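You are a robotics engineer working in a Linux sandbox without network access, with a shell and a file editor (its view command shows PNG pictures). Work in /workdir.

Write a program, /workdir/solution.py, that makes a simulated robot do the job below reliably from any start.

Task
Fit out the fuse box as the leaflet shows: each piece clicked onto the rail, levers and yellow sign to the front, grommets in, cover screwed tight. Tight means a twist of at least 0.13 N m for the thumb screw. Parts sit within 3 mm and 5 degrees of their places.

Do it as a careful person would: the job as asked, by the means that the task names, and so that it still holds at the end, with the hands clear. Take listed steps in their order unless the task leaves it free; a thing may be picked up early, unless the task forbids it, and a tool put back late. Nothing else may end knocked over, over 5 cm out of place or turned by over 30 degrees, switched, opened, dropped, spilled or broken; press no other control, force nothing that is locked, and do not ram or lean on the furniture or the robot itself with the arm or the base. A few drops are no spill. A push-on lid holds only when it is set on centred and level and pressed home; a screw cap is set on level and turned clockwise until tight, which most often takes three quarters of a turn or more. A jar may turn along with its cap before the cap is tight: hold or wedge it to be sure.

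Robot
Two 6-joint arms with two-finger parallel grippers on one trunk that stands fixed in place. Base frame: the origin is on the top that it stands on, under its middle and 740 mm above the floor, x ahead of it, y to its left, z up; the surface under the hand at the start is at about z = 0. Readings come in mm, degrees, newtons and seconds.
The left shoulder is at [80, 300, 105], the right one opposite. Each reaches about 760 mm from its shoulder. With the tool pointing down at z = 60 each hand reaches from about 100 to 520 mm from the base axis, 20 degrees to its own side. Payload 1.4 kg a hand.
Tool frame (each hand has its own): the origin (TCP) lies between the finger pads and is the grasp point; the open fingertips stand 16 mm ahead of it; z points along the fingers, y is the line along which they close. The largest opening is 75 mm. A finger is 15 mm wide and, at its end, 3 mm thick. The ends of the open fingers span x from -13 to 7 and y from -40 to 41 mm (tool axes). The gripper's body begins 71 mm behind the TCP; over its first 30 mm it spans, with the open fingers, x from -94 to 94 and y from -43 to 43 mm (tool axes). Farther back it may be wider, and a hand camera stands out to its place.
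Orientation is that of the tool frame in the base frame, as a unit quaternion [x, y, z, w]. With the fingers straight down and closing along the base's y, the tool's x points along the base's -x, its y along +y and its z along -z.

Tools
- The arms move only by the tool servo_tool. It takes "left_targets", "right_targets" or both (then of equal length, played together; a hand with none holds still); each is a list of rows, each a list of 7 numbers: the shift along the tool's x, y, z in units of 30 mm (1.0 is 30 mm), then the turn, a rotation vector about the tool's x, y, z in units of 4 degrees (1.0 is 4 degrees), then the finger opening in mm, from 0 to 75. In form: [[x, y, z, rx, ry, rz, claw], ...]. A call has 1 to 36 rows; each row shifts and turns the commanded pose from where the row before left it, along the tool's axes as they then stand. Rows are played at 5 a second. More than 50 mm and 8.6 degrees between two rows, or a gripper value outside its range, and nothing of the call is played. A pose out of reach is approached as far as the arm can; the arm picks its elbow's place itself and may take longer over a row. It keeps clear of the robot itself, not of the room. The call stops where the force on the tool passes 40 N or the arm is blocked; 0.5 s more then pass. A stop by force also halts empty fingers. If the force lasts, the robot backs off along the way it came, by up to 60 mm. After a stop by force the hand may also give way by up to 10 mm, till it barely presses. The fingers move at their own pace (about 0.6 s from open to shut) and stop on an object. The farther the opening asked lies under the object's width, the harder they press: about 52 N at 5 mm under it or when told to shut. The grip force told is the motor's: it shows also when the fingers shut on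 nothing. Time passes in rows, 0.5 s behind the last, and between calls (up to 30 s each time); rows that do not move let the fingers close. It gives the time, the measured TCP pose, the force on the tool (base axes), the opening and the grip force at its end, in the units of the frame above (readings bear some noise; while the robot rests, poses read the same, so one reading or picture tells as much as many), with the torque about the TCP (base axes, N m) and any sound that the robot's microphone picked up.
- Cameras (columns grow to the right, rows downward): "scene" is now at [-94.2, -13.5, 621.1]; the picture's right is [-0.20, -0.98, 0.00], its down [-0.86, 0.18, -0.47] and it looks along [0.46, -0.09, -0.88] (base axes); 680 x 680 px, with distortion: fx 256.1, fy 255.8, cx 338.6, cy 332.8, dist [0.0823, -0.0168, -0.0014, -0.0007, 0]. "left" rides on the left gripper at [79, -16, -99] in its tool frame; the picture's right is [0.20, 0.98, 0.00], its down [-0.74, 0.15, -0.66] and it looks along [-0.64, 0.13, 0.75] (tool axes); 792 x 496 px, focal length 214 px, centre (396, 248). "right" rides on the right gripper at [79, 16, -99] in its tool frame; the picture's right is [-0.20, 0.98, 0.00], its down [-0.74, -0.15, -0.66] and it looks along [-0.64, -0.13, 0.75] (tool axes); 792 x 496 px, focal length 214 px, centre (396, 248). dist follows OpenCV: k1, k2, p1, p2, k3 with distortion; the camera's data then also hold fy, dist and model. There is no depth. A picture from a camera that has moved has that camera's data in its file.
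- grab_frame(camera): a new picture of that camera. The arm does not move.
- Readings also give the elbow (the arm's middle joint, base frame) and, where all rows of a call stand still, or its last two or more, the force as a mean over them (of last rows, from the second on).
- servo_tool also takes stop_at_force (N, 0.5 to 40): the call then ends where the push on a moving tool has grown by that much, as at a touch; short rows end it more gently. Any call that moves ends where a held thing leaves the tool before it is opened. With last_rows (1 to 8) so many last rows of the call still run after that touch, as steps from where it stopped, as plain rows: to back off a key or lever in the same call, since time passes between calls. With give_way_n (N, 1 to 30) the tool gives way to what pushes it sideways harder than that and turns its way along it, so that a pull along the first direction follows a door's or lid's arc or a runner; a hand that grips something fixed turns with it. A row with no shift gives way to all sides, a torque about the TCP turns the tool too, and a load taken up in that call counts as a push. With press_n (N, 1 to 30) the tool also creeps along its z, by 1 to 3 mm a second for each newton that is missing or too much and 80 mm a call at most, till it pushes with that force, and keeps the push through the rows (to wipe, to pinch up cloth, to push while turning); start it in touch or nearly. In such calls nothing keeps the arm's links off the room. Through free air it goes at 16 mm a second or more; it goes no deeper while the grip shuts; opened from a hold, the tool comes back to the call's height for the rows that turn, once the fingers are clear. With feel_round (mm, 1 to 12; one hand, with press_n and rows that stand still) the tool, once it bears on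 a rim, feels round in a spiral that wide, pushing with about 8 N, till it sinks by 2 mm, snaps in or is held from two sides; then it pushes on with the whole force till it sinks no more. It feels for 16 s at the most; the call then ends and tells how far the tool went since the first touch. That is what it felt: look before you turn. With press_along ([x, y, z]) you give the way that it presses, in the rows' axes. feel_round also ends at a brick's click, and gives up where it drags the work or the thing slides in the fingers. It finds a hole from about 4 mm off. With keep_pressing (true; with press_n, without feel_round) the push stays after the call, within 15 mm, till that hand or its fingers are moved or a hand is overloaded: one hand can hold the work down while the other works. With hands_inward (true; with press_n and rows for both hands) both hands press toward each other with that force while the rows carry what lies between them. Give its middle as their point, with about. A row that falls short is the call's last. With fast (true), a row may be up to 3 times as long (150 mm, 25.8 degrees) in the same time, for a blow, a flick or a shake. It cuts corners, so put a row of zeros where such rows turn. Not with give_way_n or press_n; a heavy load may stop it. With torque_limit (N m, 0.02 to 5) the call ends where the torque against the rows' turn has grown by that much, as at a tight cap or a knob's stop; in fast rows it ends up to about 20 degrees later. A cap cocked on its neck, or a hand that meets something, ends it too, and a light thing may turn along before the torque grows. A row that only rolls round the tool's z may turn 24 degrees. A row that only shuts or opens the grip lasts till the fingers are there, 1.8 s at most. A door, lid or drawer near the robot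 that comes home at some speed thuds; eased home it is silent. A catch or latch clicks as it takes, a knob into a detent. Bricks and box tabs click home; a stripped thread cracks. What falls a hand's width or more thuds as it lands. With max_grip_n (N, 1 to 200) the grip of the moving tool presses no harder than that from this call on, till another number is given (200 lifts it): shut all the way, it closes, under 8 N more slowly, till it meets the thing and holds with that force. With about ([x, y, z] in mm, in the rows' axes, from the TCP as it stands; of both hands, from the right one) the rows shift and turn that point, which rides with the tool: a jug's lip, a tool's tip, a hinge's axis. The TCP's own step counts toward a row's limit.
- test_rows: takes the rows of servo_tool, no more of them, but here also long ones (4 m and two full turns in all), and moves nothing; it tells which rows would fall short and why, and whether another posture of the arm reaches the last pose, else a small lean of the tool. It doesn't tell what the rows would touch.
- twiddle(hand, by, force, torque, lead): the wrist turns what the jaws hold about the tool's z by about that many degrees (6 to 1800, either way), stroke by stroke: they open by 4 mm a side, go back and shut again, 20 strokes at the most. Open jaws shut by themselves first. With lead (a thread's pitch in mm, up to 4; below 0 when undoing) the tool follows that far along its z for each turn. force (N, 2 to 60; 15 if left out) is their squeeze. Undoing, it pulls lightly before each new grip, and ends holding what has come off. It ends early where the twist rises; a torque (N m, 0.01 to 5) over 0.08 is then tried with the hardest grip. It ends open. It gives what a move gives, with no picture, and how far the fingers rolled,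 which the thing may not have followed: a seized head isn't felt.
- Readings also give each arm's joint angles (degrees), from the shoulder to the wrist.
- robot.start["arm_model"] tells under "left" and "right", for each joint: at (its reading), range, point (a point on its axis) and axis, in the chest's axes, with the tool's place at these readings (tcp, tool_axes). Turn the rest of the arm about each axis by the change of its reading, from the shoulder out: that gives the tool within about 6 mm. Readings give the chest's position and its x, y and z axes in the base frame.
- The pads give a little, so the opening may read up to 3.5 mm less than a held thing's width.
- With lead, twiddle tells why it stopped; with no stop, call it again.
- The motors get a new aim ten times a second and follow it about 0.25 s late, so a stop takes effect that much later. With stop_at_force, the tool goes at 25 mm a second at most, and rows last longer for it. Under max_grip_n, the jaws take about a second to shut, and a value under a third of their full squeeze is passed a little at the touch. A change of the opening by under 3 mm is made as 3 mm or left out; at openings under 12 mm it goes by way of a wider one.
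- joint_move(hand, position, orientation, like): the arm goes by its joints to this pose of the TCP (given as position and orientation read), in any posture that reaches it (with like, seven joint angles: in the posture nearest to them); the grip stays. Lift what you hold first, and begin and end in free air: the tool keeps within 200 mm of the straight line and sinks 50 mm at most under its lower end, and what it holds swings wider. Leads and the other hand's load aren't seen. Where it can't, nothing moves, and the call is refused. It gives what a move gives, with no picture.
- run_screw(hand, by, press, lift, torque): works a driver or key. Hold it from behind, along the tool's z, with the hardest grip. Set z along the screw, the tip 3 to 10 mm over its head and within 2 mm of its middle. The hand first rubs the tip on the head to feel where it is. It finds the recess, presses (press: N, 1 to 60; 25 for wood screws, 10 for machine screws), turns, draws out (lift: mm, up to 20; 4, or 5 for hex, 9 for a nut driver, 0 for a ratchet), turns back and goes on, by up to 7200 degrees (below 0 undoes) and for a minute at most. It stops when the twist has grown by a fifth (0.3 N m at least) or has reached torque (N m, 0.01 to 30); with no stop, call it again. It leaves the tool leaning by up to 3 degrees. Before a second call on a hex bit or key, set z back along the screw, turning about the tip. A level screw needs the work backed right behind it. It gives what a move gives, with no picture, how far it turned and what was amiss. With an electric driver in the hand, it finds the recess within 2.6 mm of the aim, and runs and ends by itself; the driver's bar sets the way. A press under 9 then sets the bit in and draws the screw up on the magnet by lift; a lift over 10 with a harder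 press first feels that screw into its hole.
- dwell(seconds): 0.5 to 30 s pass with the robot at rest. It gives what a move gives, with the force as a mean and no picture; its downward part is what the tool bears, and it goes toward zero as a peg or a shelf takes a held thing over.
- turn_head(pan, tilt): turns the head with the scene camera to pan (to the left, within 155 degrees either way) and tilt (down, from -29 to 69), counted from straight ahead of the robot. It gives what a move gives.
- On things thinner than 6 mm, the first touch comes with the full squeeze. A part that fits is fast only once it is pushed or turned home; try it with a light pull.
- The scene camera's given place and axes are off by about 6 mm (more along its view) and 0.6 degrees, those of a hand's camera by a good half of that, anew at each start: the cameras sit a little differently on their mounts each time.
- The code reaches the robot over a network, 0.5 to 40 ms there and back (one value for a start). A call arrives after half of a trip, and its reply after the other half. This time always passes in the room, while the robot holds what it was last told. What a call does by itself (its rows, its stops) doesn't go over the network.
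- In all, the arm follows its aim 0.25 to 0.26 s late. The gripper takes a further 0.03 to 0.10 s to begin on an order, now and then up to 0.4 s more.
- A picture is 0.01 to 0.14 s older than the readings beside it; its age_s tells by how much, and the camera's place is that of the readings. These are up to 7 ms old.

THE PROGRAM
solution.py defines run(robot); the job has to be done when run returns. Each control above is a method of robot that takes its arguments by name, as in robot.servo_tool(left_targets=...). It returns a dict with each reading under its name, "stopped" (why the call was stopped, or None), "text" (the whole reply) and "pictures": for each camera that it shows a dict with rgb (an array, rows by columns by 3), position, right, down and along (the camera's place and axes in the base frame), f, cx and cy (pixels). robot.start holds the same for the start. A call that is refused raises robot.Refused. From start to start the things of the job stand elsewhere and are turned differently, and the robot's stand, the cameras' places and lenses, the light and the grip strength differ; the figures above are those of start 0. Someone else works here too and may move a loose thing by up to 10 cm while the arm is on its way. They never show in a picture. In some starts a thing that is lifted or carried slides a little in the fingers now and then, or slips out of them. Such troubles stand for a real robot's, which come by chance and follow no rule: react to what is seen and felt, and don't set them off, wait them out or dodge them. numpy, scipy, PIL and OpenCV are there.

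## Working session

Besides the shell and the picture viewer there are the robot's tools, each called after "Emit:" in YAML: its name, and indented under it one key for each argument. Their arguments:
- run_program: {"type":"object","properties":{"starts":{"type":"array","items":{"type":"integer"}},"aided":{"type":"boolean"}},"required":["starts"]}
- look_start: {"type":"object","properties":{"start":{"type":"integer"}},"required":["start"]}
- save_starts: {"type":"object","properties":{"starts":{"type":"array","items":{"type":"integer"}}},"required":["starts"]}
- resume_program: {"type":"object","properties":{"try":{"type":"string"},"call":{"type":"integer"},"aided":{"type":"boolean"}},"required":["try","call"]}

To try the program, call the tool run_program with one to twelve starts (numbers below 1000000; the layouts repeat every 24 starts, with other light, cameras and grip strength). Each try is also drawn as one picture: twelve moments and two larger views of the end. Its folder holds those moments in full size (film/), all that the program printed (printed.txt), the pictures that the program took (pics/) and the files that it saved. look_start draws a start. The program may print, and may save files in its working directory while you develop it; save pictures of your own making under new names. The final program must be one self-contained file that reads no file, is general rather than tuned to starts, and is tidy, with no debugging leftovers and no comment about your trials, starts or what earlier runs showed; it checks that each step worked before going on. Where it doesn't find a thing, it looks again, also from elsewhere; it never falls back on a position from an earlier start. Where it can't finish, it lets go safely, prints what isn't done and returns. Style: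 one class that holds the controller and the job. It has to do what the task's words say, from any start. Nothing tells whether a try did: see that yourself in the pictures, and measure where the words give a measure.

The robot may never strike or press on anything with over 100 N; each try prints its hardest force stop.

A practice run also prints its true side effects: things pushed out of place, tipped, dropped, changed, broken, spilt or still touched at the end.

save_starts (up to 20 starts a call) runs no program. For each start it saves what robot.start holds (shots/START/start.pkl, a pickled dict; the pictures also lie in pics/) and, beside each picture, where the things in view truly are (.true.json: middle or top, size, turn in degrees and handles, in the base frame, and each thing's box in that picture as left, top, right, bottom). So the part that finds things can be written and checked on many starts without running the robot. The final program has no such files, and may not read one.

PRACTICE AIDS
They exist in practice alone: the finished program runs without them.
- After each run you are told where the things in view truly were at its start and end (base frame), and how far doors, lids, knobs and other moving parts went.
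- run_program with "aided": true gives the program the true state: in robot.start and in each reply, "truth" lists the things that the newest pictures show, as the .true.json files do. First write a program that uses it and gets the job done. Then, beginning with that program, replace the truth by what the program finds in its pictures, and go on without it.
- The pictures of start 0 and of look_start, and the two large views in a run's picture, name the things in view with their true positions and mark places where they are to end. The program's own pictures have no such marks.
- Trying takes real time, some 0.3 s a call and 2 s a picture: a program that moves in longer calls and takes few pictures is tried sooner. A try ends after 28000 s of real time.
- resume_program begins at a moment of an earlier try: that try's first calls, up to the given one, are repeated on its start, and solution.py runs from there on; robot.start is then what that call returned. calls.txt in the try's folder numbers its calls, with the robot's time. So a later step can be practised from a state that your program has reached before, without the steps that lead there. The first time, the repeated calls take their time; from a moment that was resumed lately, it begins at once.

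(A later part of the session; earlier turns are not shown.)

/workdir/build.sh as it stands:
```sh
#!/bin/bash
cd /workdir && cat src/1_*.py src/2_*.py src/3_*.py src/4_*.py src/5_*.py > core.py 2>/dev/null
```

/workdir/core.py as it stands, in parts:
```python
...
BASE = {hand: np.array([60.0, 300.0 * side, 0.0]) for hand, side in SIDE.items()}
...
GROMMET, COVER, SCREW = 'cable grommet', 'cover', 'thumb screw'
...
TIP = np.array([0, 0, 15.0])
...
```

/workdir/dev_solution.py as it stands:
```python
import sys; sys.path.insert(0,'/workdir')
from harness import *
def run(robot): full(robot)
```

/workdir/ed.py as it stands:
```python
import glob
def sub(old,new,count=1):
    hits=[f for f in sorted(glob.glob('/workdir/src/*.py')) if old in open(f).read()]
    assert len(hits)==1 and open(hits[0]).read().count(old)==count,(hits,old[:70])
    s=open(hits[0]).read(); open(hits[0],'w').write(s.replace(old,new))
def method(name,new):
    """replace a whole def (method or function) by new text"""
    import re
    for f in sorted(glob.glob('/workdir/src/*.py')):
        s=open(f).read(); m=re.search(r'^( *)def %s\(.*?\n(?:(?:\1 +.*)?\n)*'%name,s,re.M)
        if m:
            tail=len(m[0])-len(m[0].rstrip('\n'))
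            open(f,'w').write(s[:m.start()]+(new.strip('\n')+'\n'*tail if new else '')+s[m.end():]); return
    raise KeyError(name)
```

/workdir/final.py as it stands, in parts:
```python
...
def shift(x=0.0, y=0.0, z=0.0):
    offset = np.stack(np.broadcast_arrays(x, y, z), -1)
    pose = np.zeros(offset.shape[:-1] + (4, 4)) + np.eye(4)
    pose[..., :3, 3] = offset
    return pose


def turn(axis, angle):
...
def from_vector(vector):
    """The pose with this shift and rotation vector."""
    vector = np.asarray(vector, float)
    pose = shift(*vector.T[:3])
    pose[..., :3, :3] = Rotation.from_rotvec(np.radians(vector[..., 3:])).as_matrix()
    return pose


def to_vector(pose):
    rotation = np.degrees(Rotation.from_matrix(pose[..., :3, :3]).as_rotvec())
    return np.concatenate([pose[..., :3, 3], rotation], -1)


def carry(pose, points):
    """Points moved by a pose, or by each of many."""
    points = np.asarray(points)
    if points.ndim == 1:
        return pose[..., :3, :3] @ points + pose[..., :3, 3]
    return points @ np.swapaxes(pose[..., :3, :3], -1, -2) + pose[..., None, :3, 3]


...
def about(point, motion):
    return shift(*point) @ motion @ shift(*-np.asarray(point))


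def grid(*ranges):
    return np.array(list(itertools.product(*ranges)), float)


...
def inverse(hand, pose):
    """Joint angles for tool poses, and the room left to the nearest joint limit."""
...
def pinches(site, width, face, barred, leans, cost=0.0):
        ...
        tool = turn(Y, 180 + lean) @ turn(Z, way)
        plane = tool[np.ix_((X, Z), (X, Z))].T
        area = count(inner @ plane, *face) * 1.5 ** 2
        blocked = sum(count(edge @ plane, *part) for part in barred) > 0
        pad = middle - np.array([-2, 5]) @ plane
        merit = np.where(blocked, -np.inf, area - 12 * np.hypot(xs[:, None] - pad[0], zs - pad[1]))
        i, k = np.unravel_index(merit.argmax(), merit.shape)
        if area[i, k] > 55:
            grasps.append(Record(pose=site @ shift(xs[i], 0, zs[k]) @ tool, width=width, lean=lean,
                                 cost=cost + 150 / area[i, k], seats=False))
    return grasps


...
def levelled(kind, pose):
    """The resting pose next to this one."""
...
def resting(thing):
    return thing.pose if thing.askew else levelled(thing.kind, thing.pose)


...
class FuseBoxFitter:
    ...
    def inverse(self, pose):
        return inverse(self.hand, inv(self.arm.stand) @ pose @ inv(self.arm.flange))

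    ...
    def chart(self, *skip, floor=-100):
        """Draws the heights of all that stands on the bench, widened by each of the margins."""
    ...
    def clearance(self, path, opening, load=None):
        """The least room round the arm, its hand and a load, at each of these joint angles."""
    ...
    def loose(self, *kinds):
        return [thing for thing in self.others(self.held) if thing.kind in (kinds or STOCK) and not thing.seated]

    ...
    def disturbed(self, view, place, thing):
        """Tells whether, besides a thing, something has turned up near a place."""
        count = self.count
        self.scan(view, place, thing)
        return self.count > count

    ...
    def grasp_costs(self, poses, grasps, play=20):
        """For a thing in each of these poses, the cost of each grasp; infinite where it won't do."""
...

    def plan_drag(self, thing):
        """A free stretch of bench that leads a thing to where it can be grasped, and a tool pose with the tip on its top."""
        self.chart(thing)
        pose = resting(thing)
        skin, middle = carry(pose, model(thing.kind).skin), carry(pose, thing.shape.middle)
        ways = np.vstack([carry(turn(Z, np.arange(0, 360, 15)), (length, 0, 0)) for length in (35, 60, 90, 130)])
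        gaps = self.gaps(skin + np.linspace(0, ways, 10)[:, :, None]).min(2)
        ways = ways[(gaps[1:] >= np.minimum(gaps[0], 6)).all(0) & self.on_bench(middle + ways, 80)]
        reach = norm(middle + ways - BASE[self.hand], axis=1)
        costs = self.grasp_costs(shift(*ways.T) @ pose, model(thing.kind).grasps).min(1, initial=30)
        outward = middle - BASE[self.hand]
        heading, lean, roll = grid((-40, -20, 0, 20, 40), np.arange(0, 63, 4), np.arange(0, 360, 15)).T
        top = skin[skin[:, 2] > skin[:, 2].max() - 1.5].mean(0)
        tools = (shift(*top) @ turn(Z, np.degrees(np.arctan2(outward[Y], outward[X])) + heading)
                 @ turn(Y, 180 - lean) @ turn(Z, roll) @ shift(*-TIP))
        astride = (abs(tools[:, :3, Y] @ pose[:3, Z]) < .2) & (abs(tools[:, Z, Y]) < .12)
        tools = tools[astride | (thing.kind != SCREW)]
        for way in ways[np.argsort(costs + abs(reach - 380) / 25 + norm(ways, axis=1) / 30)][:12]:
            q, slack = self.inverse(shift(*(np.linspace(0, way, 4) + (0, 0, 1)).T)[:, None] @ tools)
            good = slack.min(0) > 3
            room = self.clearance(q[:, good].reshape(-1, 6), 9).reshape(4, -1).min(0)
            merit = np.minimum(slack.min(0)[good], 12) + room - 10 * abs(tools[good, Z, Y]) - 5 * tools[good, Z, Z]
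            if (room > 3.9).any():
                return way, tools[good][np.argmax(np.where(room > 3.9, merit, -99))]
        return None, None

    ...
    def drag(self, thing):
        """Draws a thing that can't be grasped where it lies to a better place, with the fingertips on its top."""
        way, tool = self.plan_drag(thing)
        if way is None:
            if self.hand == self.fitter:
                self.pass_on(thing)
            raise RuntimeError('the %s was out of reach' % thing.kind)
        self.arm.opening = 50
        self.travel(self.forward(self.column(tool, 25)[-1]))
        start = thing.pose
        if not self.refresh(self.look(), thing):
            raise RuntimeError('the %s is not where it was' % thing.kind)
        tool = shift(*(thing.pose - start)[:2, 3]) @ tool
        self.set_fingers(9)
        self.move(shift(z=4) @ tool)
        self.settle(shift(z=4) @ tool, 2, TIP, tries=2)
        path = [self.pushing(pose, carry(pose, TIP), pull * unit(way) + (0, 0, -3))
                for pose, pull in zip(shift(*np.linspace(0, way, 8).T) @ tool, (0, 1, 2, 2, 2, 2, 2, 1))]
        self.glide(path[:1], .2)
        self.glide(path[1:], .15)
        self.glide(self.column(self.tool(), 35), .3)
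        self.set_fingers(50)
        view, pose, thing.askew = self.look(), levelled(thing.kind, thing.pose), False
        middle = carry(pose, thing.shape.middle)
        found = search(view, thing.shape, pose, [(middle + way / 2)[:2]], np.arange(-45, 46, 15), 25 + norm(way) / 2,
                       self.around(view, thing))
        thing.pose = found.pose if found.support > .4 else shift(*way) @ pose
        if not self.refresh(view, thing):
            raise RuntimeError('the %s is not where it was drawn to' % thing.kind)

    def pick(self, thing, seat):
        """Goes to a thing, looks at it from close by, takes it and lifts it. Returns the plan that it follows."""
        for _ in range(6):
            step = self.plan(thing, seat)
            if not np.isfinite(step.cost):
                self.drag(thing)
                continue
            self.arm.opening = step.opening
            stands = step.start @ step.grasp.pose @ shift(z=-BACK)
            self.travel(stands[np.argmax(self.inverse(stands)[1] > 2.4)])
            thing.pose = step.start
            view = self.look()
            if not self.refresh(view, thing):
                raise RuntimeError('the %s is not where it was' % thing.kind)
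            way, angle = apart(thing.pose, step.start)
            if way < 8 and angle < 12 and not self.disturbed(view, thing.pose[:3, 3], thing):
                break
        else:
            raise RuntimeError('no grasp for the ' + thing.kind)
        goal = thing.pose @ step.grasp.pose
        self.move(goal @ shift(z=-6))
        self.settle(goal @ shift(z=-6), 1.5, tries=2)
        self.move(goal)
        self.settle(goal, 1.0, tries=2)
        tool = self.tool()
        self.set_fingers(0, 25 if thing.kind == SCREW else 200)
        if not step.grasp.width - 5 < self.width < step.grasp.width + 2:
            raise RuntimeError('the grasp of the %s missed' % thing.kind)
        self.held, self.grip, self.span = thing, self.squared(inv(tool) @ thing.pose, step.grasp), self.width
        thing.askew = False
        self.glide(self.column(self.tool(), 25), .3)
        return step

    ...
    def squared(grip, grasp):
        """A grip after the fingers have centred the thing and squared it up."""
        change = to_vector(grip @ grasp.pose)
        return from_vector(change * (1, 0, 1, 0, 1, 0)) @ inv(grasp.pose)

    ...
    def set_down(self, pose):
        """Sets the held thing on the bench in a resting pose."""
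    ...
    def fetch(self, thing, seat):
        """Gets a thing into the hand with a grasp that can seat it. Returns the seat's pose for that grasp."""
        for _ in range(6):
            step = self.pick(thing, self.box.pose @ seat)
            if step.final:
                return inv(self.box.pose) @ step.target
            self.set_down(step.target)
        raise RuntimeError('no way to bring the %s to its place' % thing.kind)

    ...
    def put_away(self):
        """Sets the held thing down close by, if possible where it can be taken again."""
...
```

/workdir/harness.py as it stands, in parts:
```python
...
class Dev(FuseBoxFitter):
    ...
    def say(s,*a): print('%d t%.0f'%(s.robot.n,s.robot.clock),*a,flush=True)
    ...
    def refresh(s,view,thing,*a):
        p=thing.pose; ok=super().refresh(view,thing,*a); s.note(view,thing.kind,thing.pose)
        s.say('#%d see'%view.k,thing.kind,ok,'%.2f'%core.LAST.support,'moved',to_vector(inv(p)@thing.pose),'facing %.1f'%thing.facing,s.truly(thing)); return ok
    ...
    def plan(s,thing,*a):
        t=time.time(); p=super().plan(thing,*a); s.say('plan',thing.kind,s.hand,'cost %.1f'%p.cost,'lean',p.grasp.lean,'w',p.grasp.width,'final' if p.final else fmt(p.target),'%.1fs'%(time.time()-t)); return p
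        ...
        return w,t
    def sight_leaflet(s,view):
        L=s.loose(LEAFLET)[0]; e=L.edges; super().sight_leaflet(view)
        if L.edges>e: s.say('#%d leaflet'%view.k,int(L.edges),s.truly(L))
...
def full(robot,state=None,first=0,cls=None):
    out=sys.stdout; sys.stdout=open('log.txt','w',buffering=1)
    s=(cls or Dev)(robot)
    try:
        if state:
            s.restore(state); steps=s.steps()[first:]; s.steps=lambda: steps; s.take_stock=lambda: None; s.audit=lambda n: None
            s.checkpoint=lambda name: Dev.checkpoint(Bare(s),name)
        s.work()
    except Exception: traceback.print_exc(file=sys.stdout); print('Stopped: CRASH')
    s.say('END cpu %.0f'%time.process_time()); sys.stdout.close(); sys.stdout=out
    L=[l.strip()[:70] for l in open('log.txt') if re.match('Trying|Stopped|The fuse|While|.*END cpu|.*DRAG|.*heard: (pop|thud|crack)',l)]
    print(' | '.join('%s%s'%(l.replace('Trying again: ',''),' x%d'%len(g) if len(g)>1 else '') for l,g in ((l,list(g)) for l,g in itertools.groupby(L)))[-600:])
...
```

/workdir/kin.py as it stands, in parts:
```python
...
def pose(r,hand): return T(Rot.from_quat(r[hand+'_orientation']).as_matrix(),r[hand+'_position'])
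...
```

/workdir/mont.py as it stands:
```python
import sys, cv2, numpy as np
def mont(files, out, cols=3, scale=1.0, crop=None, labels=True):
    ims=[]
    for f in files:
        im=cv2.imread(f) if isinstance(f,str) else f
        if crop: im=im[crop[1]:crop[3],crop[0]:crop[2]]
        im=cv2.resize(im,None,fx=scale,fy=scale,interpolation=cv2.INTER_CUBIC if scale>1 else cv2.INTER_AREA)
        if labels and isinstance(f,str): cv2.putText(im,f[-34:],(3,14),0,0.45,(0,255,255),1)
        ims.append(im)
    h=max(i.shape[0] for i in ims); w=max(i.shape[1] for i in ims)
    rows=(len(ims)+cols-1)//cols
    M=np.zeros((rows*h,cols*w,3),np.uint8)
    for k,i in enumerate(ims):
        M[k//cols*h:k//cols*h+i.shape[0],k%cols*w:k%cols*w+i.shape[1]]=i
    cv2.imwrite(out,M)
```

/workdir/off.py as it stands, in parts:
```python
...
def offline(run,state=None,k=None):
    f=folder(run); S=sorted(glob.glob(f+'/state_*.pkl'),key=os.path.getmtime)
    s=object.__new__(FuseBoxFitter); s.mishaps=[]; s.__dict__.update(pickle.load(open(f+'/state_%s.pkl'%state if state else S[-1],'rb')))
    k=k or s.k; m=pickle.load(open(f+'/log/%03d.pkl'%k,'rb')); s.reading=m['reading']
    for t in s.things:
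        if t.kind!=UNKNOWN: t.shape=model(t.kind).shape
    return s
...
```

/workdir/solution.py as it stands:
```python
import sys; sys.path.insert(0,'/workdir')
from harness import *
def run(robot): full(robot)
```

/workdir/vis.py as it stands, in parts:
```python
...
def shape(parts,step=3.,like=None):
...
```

Emit:
run_program:
  starts: [0,47]
  aided: true

```text
start 0: the program ran to its end; ended at 1169 s after 546 calls; force stops 0; side effects: none; picture: runs/053_start0/film.png
truly, at the start (base frame, mm): cable grommet middle [707.0, -506.0, 13.0], turned 84.0 degrees; cable grommet middle [775.0, -383.0, 13.0], turned -67.0 degrees; fuse box cover middle [595.0, -380.0, 10.0], turned 44.0 degrees; isolator middle [401.0, -7.0, 18.0], turned 101.0 degrees; trip switch middle [-28.0, 146.0, 18.0], turned -162.0 degrees; cooker trip middle [272.0, -15.0, 35.0], turned 126.0 degrees; ring trip middle [320.0, -329.0, 9.0], turned 114.0 degrees; heater trip middle [236.0, 154.0, 9.0], turned 107.0 degrees; shed trip middle [142.0, -222.0, 9.0], turned 122.0 degrees; lighting trip middle [152.0, 57.0, 9.0], turned -59.0 degrees; lighting trip middle [76.0, -99.0, 9.0], turned 63.0 degrees; blanking piece middle [311.0, 66.0, 9.0], turned 72.0 degrees; thumb screw middle [624.0, -525.0, 19.0], turned -45.0 degrees; thumb screw middle [663.0, -564.0, 19.0], turned -45.0 degrees; leaflet middle [552.0, 57.0, 133.0], turned -45.0 degrees
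truly, at the end (base frame, mm): cable grommet middle [698.0, -507.0, 7.0], turned 93.0 degrees; cable grommet middle [744.0, -395.0, 7.0], turned -76.0 degrees; fuse box cover middle [595.0, -380.0, 10.0], turned 44.0 degrees; isolator middle [401.0, -7.0, 18.0], turned 101.0 degrees; trip switch middle [-28.0, 146.0, 18.0], turned -162.0 degrees; cooker trip middle [272.0, -15.0, 35.0], turned 126.0 degrees; ring trip middle [320.0, -329.0, 9.0], turned 114.0 degrees; heater trip middle [236.0, 154.0, 9.0], turned 107.0 degrees; shed trip middle [142.0, -222.0, 9.0], turned 122.0 degrees; lighting trip middle [152.0, 57.0, 9.0], turned -59.0 degrees; lighting trip middle [76.0, -99.0, 9.0], turned 63.0 degrees; blanking piece middle [311.0, 66.0, 9.0], turned 72.0 degrees; thumb screw middle [624.0, -525.0, 19.0], turned -45.0 degrees; thumb screw middle [663.0, -564.0, 19.0], turned -45.0 degrees
t [ 721.8 -395.5] [-30.3 -17.5] lean 44 ytil | no grasp for the cable grommet. | 465 t1007 DRAG cable grommet [ 701.3 -502.4] [-30.  52.] lean 44 ytilt | 478 t1043 DRAG cable grommet [ 701.5 -502.7] [-30.  52.] lean 44 ytilt | 491 t1066 DRAG cable grommet [ 702.2 -501. ] [-42.4  42.4] lean 48 yti | 504 t1090 DRAG cable grommet [ 702.1 -501.9] [-30.  52.] lean 44 ytilt | 517 t1114 DRAG cable grommet [ 702.9 -500.8] [-42.4  42.4] lean 48 yti | 530 t1137 DRAG cable grommet [ 702.1 -501.2] [-30.  52.] lean 44 ytilt | no grasp for the cable grommet. | Stopped: no more tries. | 546 t1169 END cpu 423

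start 47: the program ran to its end; ended at 1728 s after 879 calls; force stops 0; side effects: none; picture: runs/053_start47/film.png
truly, at the start (base frame, mm): cable grommet middle [329.0, -54.0, 13.0], turned -100.0 degrees; cable grommet middle [424.0, -95.0, 13.0], turned -80.0 degrees; fuse box cover middle [334.0, 84.0, 10.0], turned 4.0 degrees; isolator middle [330.0, 613.0, 18.0], turned 8.0 degrees; trip switch middle [134.0, 655.0, 18.0], turned -66.0 degrees; cooker trip middle [141.0, 501.0, 35.0], turned 101.0 degrees; ring trip middle [440.0, 674.0, 9.0], turned -87.0 degrees; heater trip middle [429.0, 566.0, 9.0], turned -8.0 degrees; shed trip middle [126.0, 763.0, 9.0], turned 175.0 degrees; lighting trip middle [246.0, 801.0, 9.0], turned 70.0 degrees; lighting trip middle [239.0, 588.0, 9.0], turned -3.0 degrees; blanking piece middle [397.0, 781.0, 9.0], turned 88.0 degrees; thumb screw middle [220.0, -63.0, 19.0], turned -90.0 degrees; thumb screw middle [243.0, -136.0, 10.0], turned 24.0 degrees; leaflet middle [579.0, 400.0, 133.0], turned -90.0 degrees
truly, at the end (base frame, mm): fuse box cover middle [285.0, 350.0, 80.0], turned -90.0 degrees; isolator middle [285.0, 269.0, 55.0], turned -90.0 degrees; trip switch middle [285.0, 305.0, 55.0], turned -90.0 degrees; cooker trip middle [285.0, 332.0, 55.0], turned -90.0 degrees; ring trip middle [285.0, 350.0, 55.0], turned -90.0 degrees; heater trip middle [285.0, 368.0, 55.0], turned -90.0 degrees; shed trip middle [285.0, 386.0, 55.0], turned -90.0 degrees; lighting trip middle [285.0, 404.0, 55.0], turned -90.0 degrees; thumb screw middle [285.0, 482.0, 79.0], turned 14.0 degrees; thumb screw middle [285.0, 218.0, 79.0], turned -147.0 degrees
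The fuse box is fitted out. | 879 t1728 END cpu 392
```

```bash
cd /workdir; grep -v " see [^c]\| id \[\|stand \| box \|see coo\|see cov" runs/053_start0/log.txt | cut -c1-190 | sed -n 1,62p
```

```text
63 t174 #20 see cable grommet True 0.89 moved [-0.5  1.1 -0.1  0.2 -0.   0.3] facing 0.0 TRUE [707.0, -506.0, 13.0] y84 t0 err [-9.4  2.9  0.1]
67 t196 #21 leaflet 86 TRUE [552.0, 57.0, 133.0] y-45 t0 err [-7.7 10.4 -0.5]
71 t221 #22 see cable grommet True 1.00 moved [ 0.6  0.4 -0.1 -0.3  0.  -0.3] facing 0.0 TRUE [707.0, -506.0, 13.0] y84 t0 err [-9.7  3.6 -0. ]
  map leaflet  err [-7.7 10.4 -0.5] [-44.   0.   0.] | y-45 t0 f0.0
  map cover    err [-9.   3.   0.7] [44.3 -0.   0.1] | y44 t0 f4.7
  map cable gr err [-9.7  3.6 -0. ] [83.6 -0.  -0.2] | y84 t0 f0.0
  map purple r err [-8.7  4.1 -0.6] [113.6  90. ] | y114 t90 f1.5
  map orange c err [-8.6  5.9 -0.3] [126.3   0.2  -0.2] | y126 t0 f15.1
  map blanking err [-8.6  6.2 -1.4] [ 72.3 -90. ] | y72 t90 f0.0
  map green li err [-8.8  6.  -1. ] [62.6 90. ] | y63 t90 f2.3
  map green li err [-9.3  5.5 -0.8] [-59.3  90. ] | y-59 t90 f4.9
  map blue hea err [-8.9  5.1 -0.5] [106.7  90. ] | y107 t90 f0.7
  map yellow t err [-8.2  5.7 -0.9] [-162.7   90. ] | y-162 t90 f0.1
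  map black sh err [-8.8  5.9 -0.4] [121.3  90. ] | y122 t90 f7.0
  map red isol err [-7.9  5.8 -0.8] [99.7 90. ] | y101 t90 f25.2
  map cable gr err [-9.   2.8  0.2] [113.4  -0.2  -0.2] | y-67 t0 f0.0
  map screw holder [ 633.7 -541.2    6.6]
  map thumb sc err [-10.9   3.4  -0.7] [134.6   0.4  -0. ] | y-45 t0 f0.0
  map thumb sc err [-9.4  3.5 -0.9] [134.6   0.3  -0. ] | y-45 t0 f0.0
  missing set() bench 45.0 [ 555  360  250 1160] 2
71 t221 CHECKPOINT stock call 71
71 t221 plan cable grommet right cost inf lean -45 w 13.5 final 3.2s
71 t221 plan cable grommet right cost inf lean -45 w 13.5 final 3.0s
71 t221 plan cable grommet right cost inf lean -45 w 13.5 final 3.0s
71 t221 DRAG cable grommet [ 697.3 -502.4] [-42.4  42.4] lean 48 ytilt 0.53
75 t256 #23 see cable grommet True 0.90 moved [ 2.5 -0.3  0.   0.  -0.   0.8] facing 0.0 TRUE [707.0, -506.0, 13.0] y84 t0 err [-9.2  6.  -0. ]
80 t263 on top  lag [-17.    5.7 -38. ] F [2.7, -1.6, 3.0] w 9.5
81 t267 dragged  lag [-12.  11. -15.] F [6.6, -2.3, 0.9] w 9.5
84 t270 #24 see cable grommet False 0.20 moved [ 0.  0.  0.  0.  0. -0.] facing 0.0 TRUE [695.0, -506.0, 7.0] y88 t90 err [-39.6  48.4   6.4]
Trying again: the cable grommet is not where it was drawn to.
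84 t270 RECOVER cable grommet held False w 49.7 tool [ 638.8 -453.1   48.9]
85 t270   truth [([695.0, -506.0, 7.0], 88.0, 90), ([775.0, -383.0, 13.0], -67.0, 0)]
90 t281 #26 see cable grommet True 0.99 moved [ 2.1 -1.8 -0.5  0.1  0.2  0.1] facing 0.0 TRUE [775.0, -383.0, 13.0] y-67 t0 err [-8.2  5.5 -0.3]
90 t281 plan cable grommet right cost inf lean -45 w 13.5 final 2.5s
90 t281 plan cable grommet right cost inf lean -45 w 13.5 final 2.6s
90 t281 plan cable grommet right cost inf lean -45 w 13.5 final 2.4s
90 t281 DRAG cable grommet [ 766.8 -377.5] [-35.   0.] lean 60 ytilt 0.61
94 t304 #27 see cable grommet True 0.89 moved [-2.2  2.6  0.5 -0.1 -0.2 -0.5] facing 0.0 TRUE [775.0, -383.0, 13.0] y-67 t0 err [-9.7  2.3  0.2]
99 t310 on top  lag [-18.1  -0.3 -45.1] F [4.6, -0.4, 4.6] w 9.1
100 t313 dragged  lag [-15.8   3.  -23.2] F [3.8, -1.0, 1.4] w 9.2
103 t317 #28 see cable grommet False 0.14 moved [-0. -0.  0.  0.  0.  0.] facing 0.0 TRUE [765.0, -387.0, 7.0] y-72 t90 err [-34.7   6.3   6.4]
Trying again: the cable grommet is not where it was drawn to.
103 t317 RECOVER cable grommet held False w 49.4 tool [ 714.1 -377.3   44.3]
104 t317   truth [([695.0, -506.0, 7.0], 88.0, 90), ([765.0, -387.0, 7.0], -72.0, 90)]
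109 t324 #30 see cable grommet False 0.30 moved [ 0.  0.  0.  0. -0.  0.] facing 0.0 TRUE [695.0, -506.0, 7.0] y88 t90 err [-15.1   6.    5.5]
109 t324 plan cable grommet right cost inf lean -45 w 13.5 final 2.2s
109 t324 plan cable grommet right cost inf lean -45 w 13.5 final 2.1s
109 t324 plan cable grommet right cost inf lean -45 w 13.5 final 1.7s
109 t324 DRAG cable grommet [ 742.7 -389.6] [-33.8  -9.1] lean 52 ytilt 0.76
113 t354 #31 see cable grommet True 0.81 moved [ 2.4 -0.5  2.3  0.1  0.6 -0. ] facing 0.0 TRUE [766.0, -387.0, 7.0] y-72 t90 err [-9.1  4.6 -1.4]
118 t361 on top  lag [-18.7   2.5 -42.5] F [-2.7, -0.2, 3.2] w 9.1
119 t363 dragged  lag [-21.6   1.6 -32.7] F [4.7, -0.9, 2.8] w 9.0
122 t367 #32 see cable grommet True 0.82 moved [ 0.  0. -0. -0.  0.  0.] facing 0.0 TRUE [767.0, -387.0, 7.0] y-72 t90 err [-8.7  4.1 -0.4]
122 t367 plan cable grommet right cost inf lean -45 w 13.5 final 2.3s
122 t367 DRAG cable grommet [ 745.6 -387. ] [-33.8  -9.1] lean 52 ytilt 0.76
126 t375 #33 see cable grommet True 0.95 moved [ 0.  -1.8  0.3 -0.  -0.2 -0.3] facing 0.0 TRUE [767.0, -387.0, 7.0] y-72 t90 err [-8.4  4.2 -2.2]
131 t382 on top  lag [-18.2   2.8 -42.7] F [1.8, -0.3, 2.9] w 8.5
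132 t385 dragged  lag [-21.3   1.1 -32.4] F [4.7, -0.3, 2.0] w 8.4
135 t389 #34 see cable grommet True 0.86 moved [ 0.  0. -0. -0. -0.  0.] facing 0.0 TRUE [770.0, -386.0, 7.0] y-73 t90 err [-9.2  1.9 -0.6]
135 t389 plan cable grommet right cost inf lean -45 w 13.5 final 2.5s
135 t389 DRAG cable grommet [ 748. -388.] [-35.   0.] lean 52 ytilt 0.76
139 t397 #35 see cable grommet True 0.91 moved [ 0.5 -1.5  0.5  0.1  0.4 -0.2] facing 0.0 TRUE [770.0, -386.0, 7.0] y-73 t90 err [-8.9  2.7 -2.1]
```

```bash
cd /workdir; grep "#2[4-9] \|#30 " runs/053_start0/log.txt | grep " id \|see cable" | cut -c1-200; sed -n '/^def finger_parts/,/^def half_width/p' src/2_shapes.py | grep -v '^$' | head -42; python ov.py 53:0 24,26,28,30 auto
```

```text
84 t270 #24 see cable grommet False 0.20 moved [ 0.  0.  0.  0.  0. -0.] facing 0.0 TRUE [695.0, -506.0, 7.0] y88 t90 err [-39.6  48.4   6.4]
90 t281 #26 see cable grommet True 0.99 moved [ 2.1 -1.8 -0.5  0.1  0.2  0.1] facing 0.0 TRUE [775.0, -383.0, 13.0] y-67 t0 err [-8.2  5.5 -0.3]
90 t281 #26 id [ 682.1 -501.5] 134 -> cable grommet | cabl 0.92/182/0.81/1.0 cabl 0.84/178/0.83/1.0 cabl 0.53/109/0.56/0.9
94 t304 #27 see cable grommet True 0.89 moved [-2.2  2.6  0.5 -0.1 -0.2 -0.5] facing 0.0 TRUE [775.0, -383.0, 13.0] y-67 t0 err [-9.7  2.3  0.2]
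103 t317 #28 see cable grommet False 0.14 moved [-0. -0.  0.  0.  0.  0.] facing 0.0 TRUE [765.0, -387.0, 7.0] y-72 t90 err [-34.7   6.3   6.4]
109 t324 #30 see cable grommet False 0.30 moved [ 0.  0.  0.  0. -0.  0.] facing 0.0 TRUE [695.0, -506.0, 7.0] y88 t90 err [-15.1   6.    5.5]
109 t324 #30 id [ 752.4 -383.2] 280 -> cable grommet | cabl 0.83/101/0.62/1.0
109 t324 #30 id [ 680.5 -497.8] 136 -> cable grommet | cabl 1.00/156/0.63/0.9 cabl 0.68/110/0.55/0.9
109 t324 #30 id [ 649.9 -518.2] 13 -> None | 
def finger_parts(hand, width):
    parts = []
    for side, root, end, thick in ((-1, -53.5, -61.4, 24.2), (1, -49.2, -67.9, 22.7)):
        levels = ((14.8, -5.7, 0, 1.85), (-12.6, -28, .4, 6.8), (root, -60, 2.8, thick), (end, -60, 2.8, thick))
        cuts = [grid((back, 7), SIDE[hand] * side * (width / 2 + np.array([inner, outer])), (z,))
                for z, back, inner, outer in levels]
        parts += [(np.vstack(pair), DARK) for pair in zip(cuts, cuts[1:])]
    return parts
def palm_parts(hand, width):
    return [(grid((-92, 9), SIDE[hand] * (width / 2 + np.array([-37, 20])), (-77, -62)), DARK),
            (grid((-90, 5), (-46, 46), (-100, -64)), DARK), (disc(-44, 0, 31, (-165, -90), 12), DARK)]
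@functools.lru_cache(maxsize=64)
def gripper(hand, width):
    """The gripper's shape, with points that stand for it in checks of clearance."""
    parts = finger_parts(hand, width) + palm_parts(hand, width)
    camera = (carry(shift(82, -16 * SIDE[hand], -103) @ turn(Y, -41), grid((-16, 16), (-18, 18), (-22, 8))), DARK)
    stalk = (grid((-20, 70), (-22, 22), (-135, -105)), DARK)
    shape = solid(parts, 50)
    shape.skin = np.vstack([solid(parts[:6], 11).points, solid(parts[6:] + [camera, stalk], 22).points,
                            parts[0][0], parts[3][0], parts[7][0], camera[0]])
    return shape
@functools.lru_cache
def robot_shapes():
    """Generous shapes: the mast with the arms' feet, and the first four links of an arm with the hand."""
    fixed = [np.vstack([disc(0, 0, 30, (0,), 8), disc(-170, 0, 34, (600,), 8)]), disc(0, 0, 58, (0, 25)),
             np.vstack([disc(0, 0, 55, (20,), 8), disc(-22, 0, 52, (110,), 8)])]
    fixed += [grid((x - 40, x + 40), (y - 104, y + 104), (0, 10)) for x, y, _ in BASE.values()]
    limbs = ([disc(5, 0, 46, (0, 135), 8)],
             [grid((-28, 28), (-32, 32), (-30, 230)), grid((-36, 36), (-38, 38), (215, 298))],
             [grid((-36, 80), (-40, 40), (-36, 88)), grid((60, 275), (-30, 30), (28, 90))],
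             [grid((-34, 34), (-38, 38), (-100, 30))])
    hand = [grid((-92, 10), (-58, 58), (-100, -60)), disc(-44, 0, 33, (-170, -90), 8),
            np.vstack([grid((-60, 8), (-62, 62), (-60,)), grid((-7, 8), (-42, 42), (16,))]),
            grid((-20, 100), (-30, 30), (-135, -88))]
    return ([solid([(part, DARK)], 999) for part in fixed],
            *[solid([(part, DARK) for part in parts], 999) for parts in (*limbs, hand)])
def half_width(kind):
```

View /workdir/v/a.png

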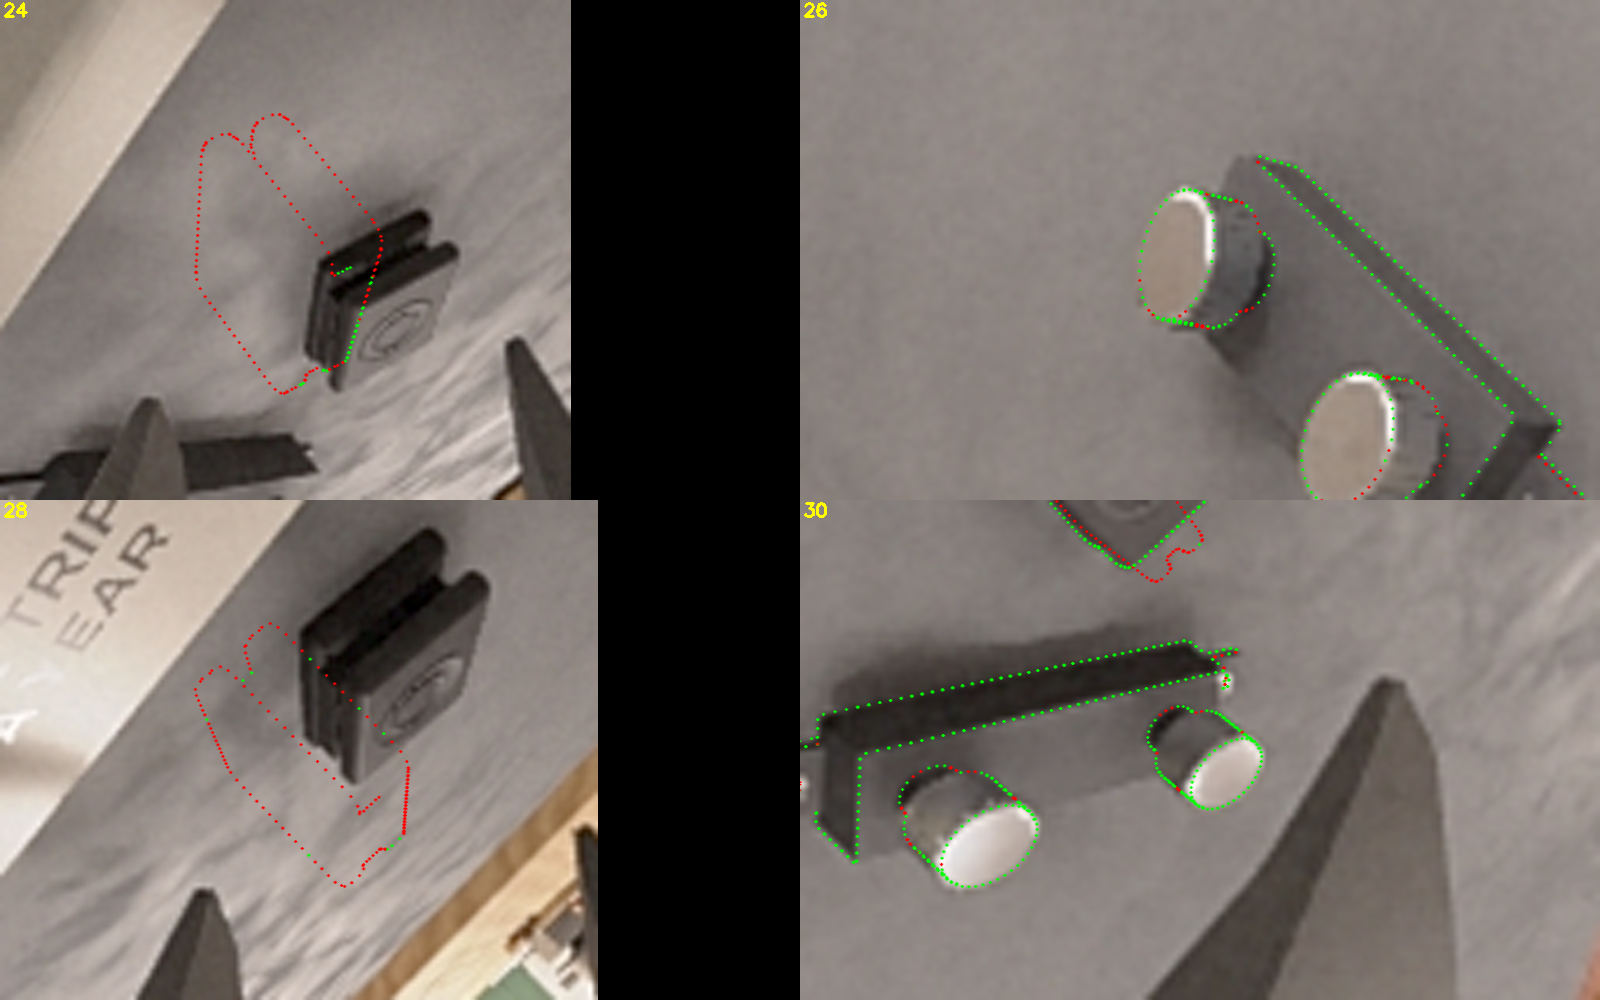

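```bash
cd /workdir; cat > /tmp/g.py <<'E'
import sys; sys.path.insert(0,'/workdir')
from off import *
s=offline('53:0','stock'); rng=np.random.default_rng(0)
for t in s.loose(GROMMET):
    s.chart(t); P=levelled(GROMMET,t.pose); mid=carry(P,t.shape.middle); out=mid-BASE[s.hand]; print('grommet',mid,norm(out[:2]))
    N=400000; h,lean,roll=rng.uniform((-40,35,0),(40,72,360),(N,3)).T
    R=turn(Z,np.degrees(np.arctan2(out[1],out[0]))+h)@turn(Y,180-lean)@turn(Z,roll)
    off=rng.uniform((-6,0,4),(6,0,15),(N,3))   # the grommet's middle in the tool
    up=rng.uniform(0,7,N)
    T=shift(mid[0],mid[1],mid[2]+up)@R@shift(*-off.T)
    q,sl=s.inverse(T); sb=s.inverse(T@shift(z=-24))[1]; ok=(sl>3)&(sb>2.5)
    for name,ax,w in (('length',X,34),('thick',Y,13.2)):
        phi=np.degrees(np.arccos(abs(T[:,:3,Y]@P[:3,ax]))); k=np.nonzero(ok&(phi<60))[0]; k=k[np.argsort(phi[k])][:20000]
        room=s.clearance(q[k],round(w)+20); k=k[room>3.9]
        for i in k[:1].tolist()+k[off[k,2]<10][:1].tolist(): print('  ',name,'phi %.0f ytilt %.0f lean %.0f head %.0f roll %.0f'%(phi[i],np.degrees(np.arcsin(abs(T[i,2,1]))),lean[i],h[i],roll[i]),off[i],'up %.1f'%up[i],q[i].round())
E
python /tmp/g.py
```

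```text
grommet [ 697.3 -502.4   13.4] 668.65314935875
   length phi 1 ytilt 0 lean 51 head 11 roll 359 [ 1.7  0.  12.4] up 5.2 [-20.  68.  37.  26.  10.   9.]
   length phi 2 ytilt 2 lean 50 head 10 roll 358 [-0.3  0.   9.5] up 4.5 [-19.  71.  31.  30.   9.  10.]
   thick phi 31 ytilt 25 lean 54 head -39 roll 31 [-3.2  0.  14.9] up 3.9 [-11.  72.  31.  34. -36. -62.]
   thick phi 32 ytilt 28 lean 54 head -40 roll 36 [5.8 0.  9. ] up 2.8 [-12.  73.  30.  34. -35. -66.]
grommet [ 766.  -380.2   13.4] 710.4928252416506
   length phi 41 ytilt 39 lean 56 head 12 roll 311 [ 4.8  0.  15. ] up 5.9 [-6. 74. 31. 21.  9. 55.]
   thick phi 35 ytilt 33 lean 57 head -22 roll 40 [-5.8  0.  13.9] up 5.4 [ -4.  76.  27.  23. -20. -54.]
   thick phi 37 ytilt 36 lean 58 head -24 roll 44 [-2.   0.   9.5] up 5.4 [ -4.  77.  27.  22. -23. -59.]
```

```bash
cd /workdir; cat > /tmp/e.py <<'E'
import sys; sys.path.insert(0,'/workdir')
from ed import *
sub('''    def plan_drag(self, thing):''','''    def plan_snatch(self, thing):
        """For a grommet that no square grasp reaches, a slanted one. It turns to fit the fingers as they shut."""
        self.chart(thing)
        start, middle, size = resting(thing), thing.shape.middle, np.ptp(thing.shape.corners, axis=0)
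        heading, lean, roll, depth, rise = self.random.uniform((-40, 0, 0, 8, 0), (40, 65, 360, 14, 5), (300000, 5)).T
        tools = shift(z=rise) @ self.leaning(carry(start, middle), heading, lean, roll) @ shift(z=-depth)
        tools, grasps = inv(start) @ tools[self.inverse(tools)[1] > 3.5], []
        for tool in tools[np.argsort(-abs(tools[:, :3, Y]).max(1))[:4000]]:
            axis = abs(tool[:3, Y]).argmax()
            slant = Rotation.align_vectors(np.eye(3)[axis] * np.sign(tool[axis, Y]), tool[:3, Y])[0].as_rotvec(degrees=True)
            grasps.append(Record(pose=tool, held=about(middle, from_vector([0, 0, 0, *slant])) @ tool, width=size[axis],
                                 cost=norm(slant) / 2 if norm(slant) < 45 else np.inf))
        if not grasps:
            return Record(cost=np.inf)
        costs = self.grasp_costs(start[None], grasps, 26)[0]
        grasp = grasps[costs.argmin()]
        return Record(cost=costs.min(), grasp=grasp, start=start, target=None, final=False, opening=round(grasp.width) + 26)

    def leaning(self, point, heading, lean, roll):
        """Tool poses at a point, leaning from straight down towards headings that count from straight out."""
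        x, y, _ = point - BASE[self.hand]
        return shift(*point) @ turn(Z, np.degrees(np.arctan2(y, x)) + heading) @ turn(Y, 180 - lean) @ turn(Z, roll)

    def plan_drag(self, thing):''')
sub('''        outward = middle - BASE[self.hand]
        heading, lean, roll = grid((-40, -20, 0, 20, 40), np.arange(0, 63, 4), np.arange(0, 360, 15)).T
        top = skin[skin[:, 2] > skin[:, 2].max() - 1.5].mean(0)
        tools = (shift(*top) @ turn(Z, np.degrees(np.arctan2(outward[Y], outward[X])) + heading)
                 @ turn(Y, 180 - lean) @ turn(Z, roll) @ shift(*-TIP))
''','''        top = skin[skin[:, 2] > skin[:, 2].max() - 1.5].mean(0)
        tools = self.leaning(top, *grid((-40, -20, 0, 20, 40), np.arange(0, 63, 4), np.arange(0, 360, 15)).T) @ shift(*-TIP)
''')
sub('''            step = self.plan(thing, seat)
            if not np.isfinite(step.cost):
''','''            step = self.plan(thing, seat)
            if not np.isfinite(step.cost) and thing.kind == GROMMET:
                step = self.plan_snatch(thing)
            if not np.isfinite(step.cost):
''')
sub('''            if way < 8 and angle < 12 and not self.disturbed(view, thing.pose[:3, 3], thing):
                break
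        else:
            raise RuntimeError('no grasp for the ' + thing.kind)
        goal = thing.pose @ step.grasp.pose
''','''            goal = thing.pose @ step.grasp.pose
            if way < 8 and angle < 12 and self.inverse(goal)[1] > 1 and not self.disturbed(view, thing.pose[:3, 3], thing):
                break
        else:
            raise RuntimeError('no grasp for the ' + thing.kind)
''')
sub("(1, 0, 1, 0, 1, 0)) @ inv(grasp.pose)","(1, 0, 1, 0, 1, 0)) @ inv(grasp.held)")
sub('''            grasps.append(Record(pose=site @ shift(xs[i], 0, zs[k]) @ tool, width=width, lean=lean,
                                 cost=cost + 150 / area[i, k], seats=False))''','''            pose = site @ shift(xs[i], 0, zs[k]) @ tool
            grasps.append(Record(pose=pose, held=pose, width=width, lean=lean, cost=cost + 150 / area[i, k], seats=False))''')
sub('''            self.set_down(step.target)
        raise''','''            if step.target is None:
                self.put_away()
            else:
                self.set_down(step.target)
        raise''')
sub('''        thing.pose = found.pose if found.support > .4 else shift(*way) @ pose
        if not self.refresh(view, thing):
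''','''        thing.pose = found.pose if found.support > .4 else shift(*way) @ pose
        if not self.refresh(view, thing):
            thing.pose = pose
''')
E
python /tmp/e.py; ./build.sh; python - <<'E'
h=open('/workdir/harness.py').read()
h=h.replace("    def sight_leaflet(s,view):","""    def plan_snatch(s,thing):
        p=super().plan_snatch(thing)
        if np.isfinite(p.cost): s.say('SNATCH cost %.1f slant %.0f w %.0f'%(p.cost,2*p.grasp.cost,p.grasp.width),s.inverse(p.start@p.grasp.pose)[0])
        return p
    def pass_on(s,thing):
        s.say('PASS',thing.kind,thing.pose[:2,3]); super().pass_on(thing)
    def sight_leaflet(s,view):""").replace(".*DRAG|",".*DRAG|.*PASS|.*SNATCH|").replace("L=[l.strip()[:70]","L=[l.strip()[:48]")
open('/workdir/harness.py','w').write(h)
E
cat > /tmp/g.py <<'E'
import sys; sys.path.insert(0,'/workdir')
from off import *
for run,st in (('53:0','stock'),('41:22','s0')):
  s=offline(run,st)
  for t in s.loose(GROMMET):
    t.askew=False; t0=time.time(); p=s.plan_snatch(t); print(t.pose[:3,3],'%.1f %.1fs'%(p.cost,time.time()-t0),np.isfinite(p.cost) and (2*p.grasp.cost,p.grasp.width,s.inverse(p.start@p.grasp.pose)[0],to_vector(inv(p.grasp.held)@shift(*t.shape.middle))))
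E
python /tmp/g.py; cp dev_solution.py solution.py
```

```text
[ 697.3 -502.4   -0.4] 3.0 1.8s (np.float64(1.1640996796410354), np.float64(33.6), array([-19.3,  69.4,  34.5,  28.6,   8.6,   8.2]), array([  1.6,   0. ,  15.3, -97.8, -97.8,  45.2]))
[ 766.  -380.2   -0.2] inf 1.6s False
[271.9 -52.9  -1.1] 4.0 1.7s (np.float64(0.2582362464116214), np.float64(33.6), array([-54.2,  42.8,  68.4,  68.6,  -1.1,  52.9]), array([   0. ,    0. ,   17.7, -127.1, -127.1,    0.5]))
```

```bash
cd /workdir; cat > /tmp/e.py <<'E'
import sys; sys.path.insert(0,'/workdir')
from ed import *
sub("(40, 65, 360, 14, 5), (300000, 5))","(40, 60, 360, 14, 7), (400000, 5))")
sub("tools[np.argsort(-abs(tools[:, :3, Y]).max(1))[:4000]]:","tools[abs(tools[:, :3, Y]).max(1) > .7][:10000]:")
sub('''held=about(middle, from_vector([0, 0, 0, *slant])) @ tool, width=size[axis],
                                 cost=norm(slant) / 2 if norm(slant) < 45 else np.inf))''','''held=about(middle, from_vector([0, 0, 0, *slant])) @ tool, width=size[axis],
                                 cost=norm(slant) / 2))''')
E
python /tmp/e.py; ./build.sh; python /tmp/g.py
```

```text
[ 697.3 -502.4   -0.4] 2.7 3.8s (np.float64(0.9679404536633249), np.float64(33.6), array([-19.6,  68.3,  36.5,  26.9,  10. ,   7.7]), array([  3.7,  -0.1,  16.7, -97.2, -97.2,  45.8]))
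[ 766.  -380.2   -0.2] 21.1 3.4s (np.float64(37.084597168270044), np.float64(13.1), array([ -4.4,  73.9,  32.3,  19.2, -19.4, -55. ]), array([   4.2,   -3.8,   17.2, -165.8,    0. ,   70. ]))
[271.9 -52.9  -1.1] 4.1 3.0s (np.float64(0.5828474353496013), np.float64(33.6), array([-54.1,  43.5,  68.8,  68. ,  -1.3,  53.5]), array([   0. ,    0. ,   11.6, -127.3, -127.3,    0. ]))
```

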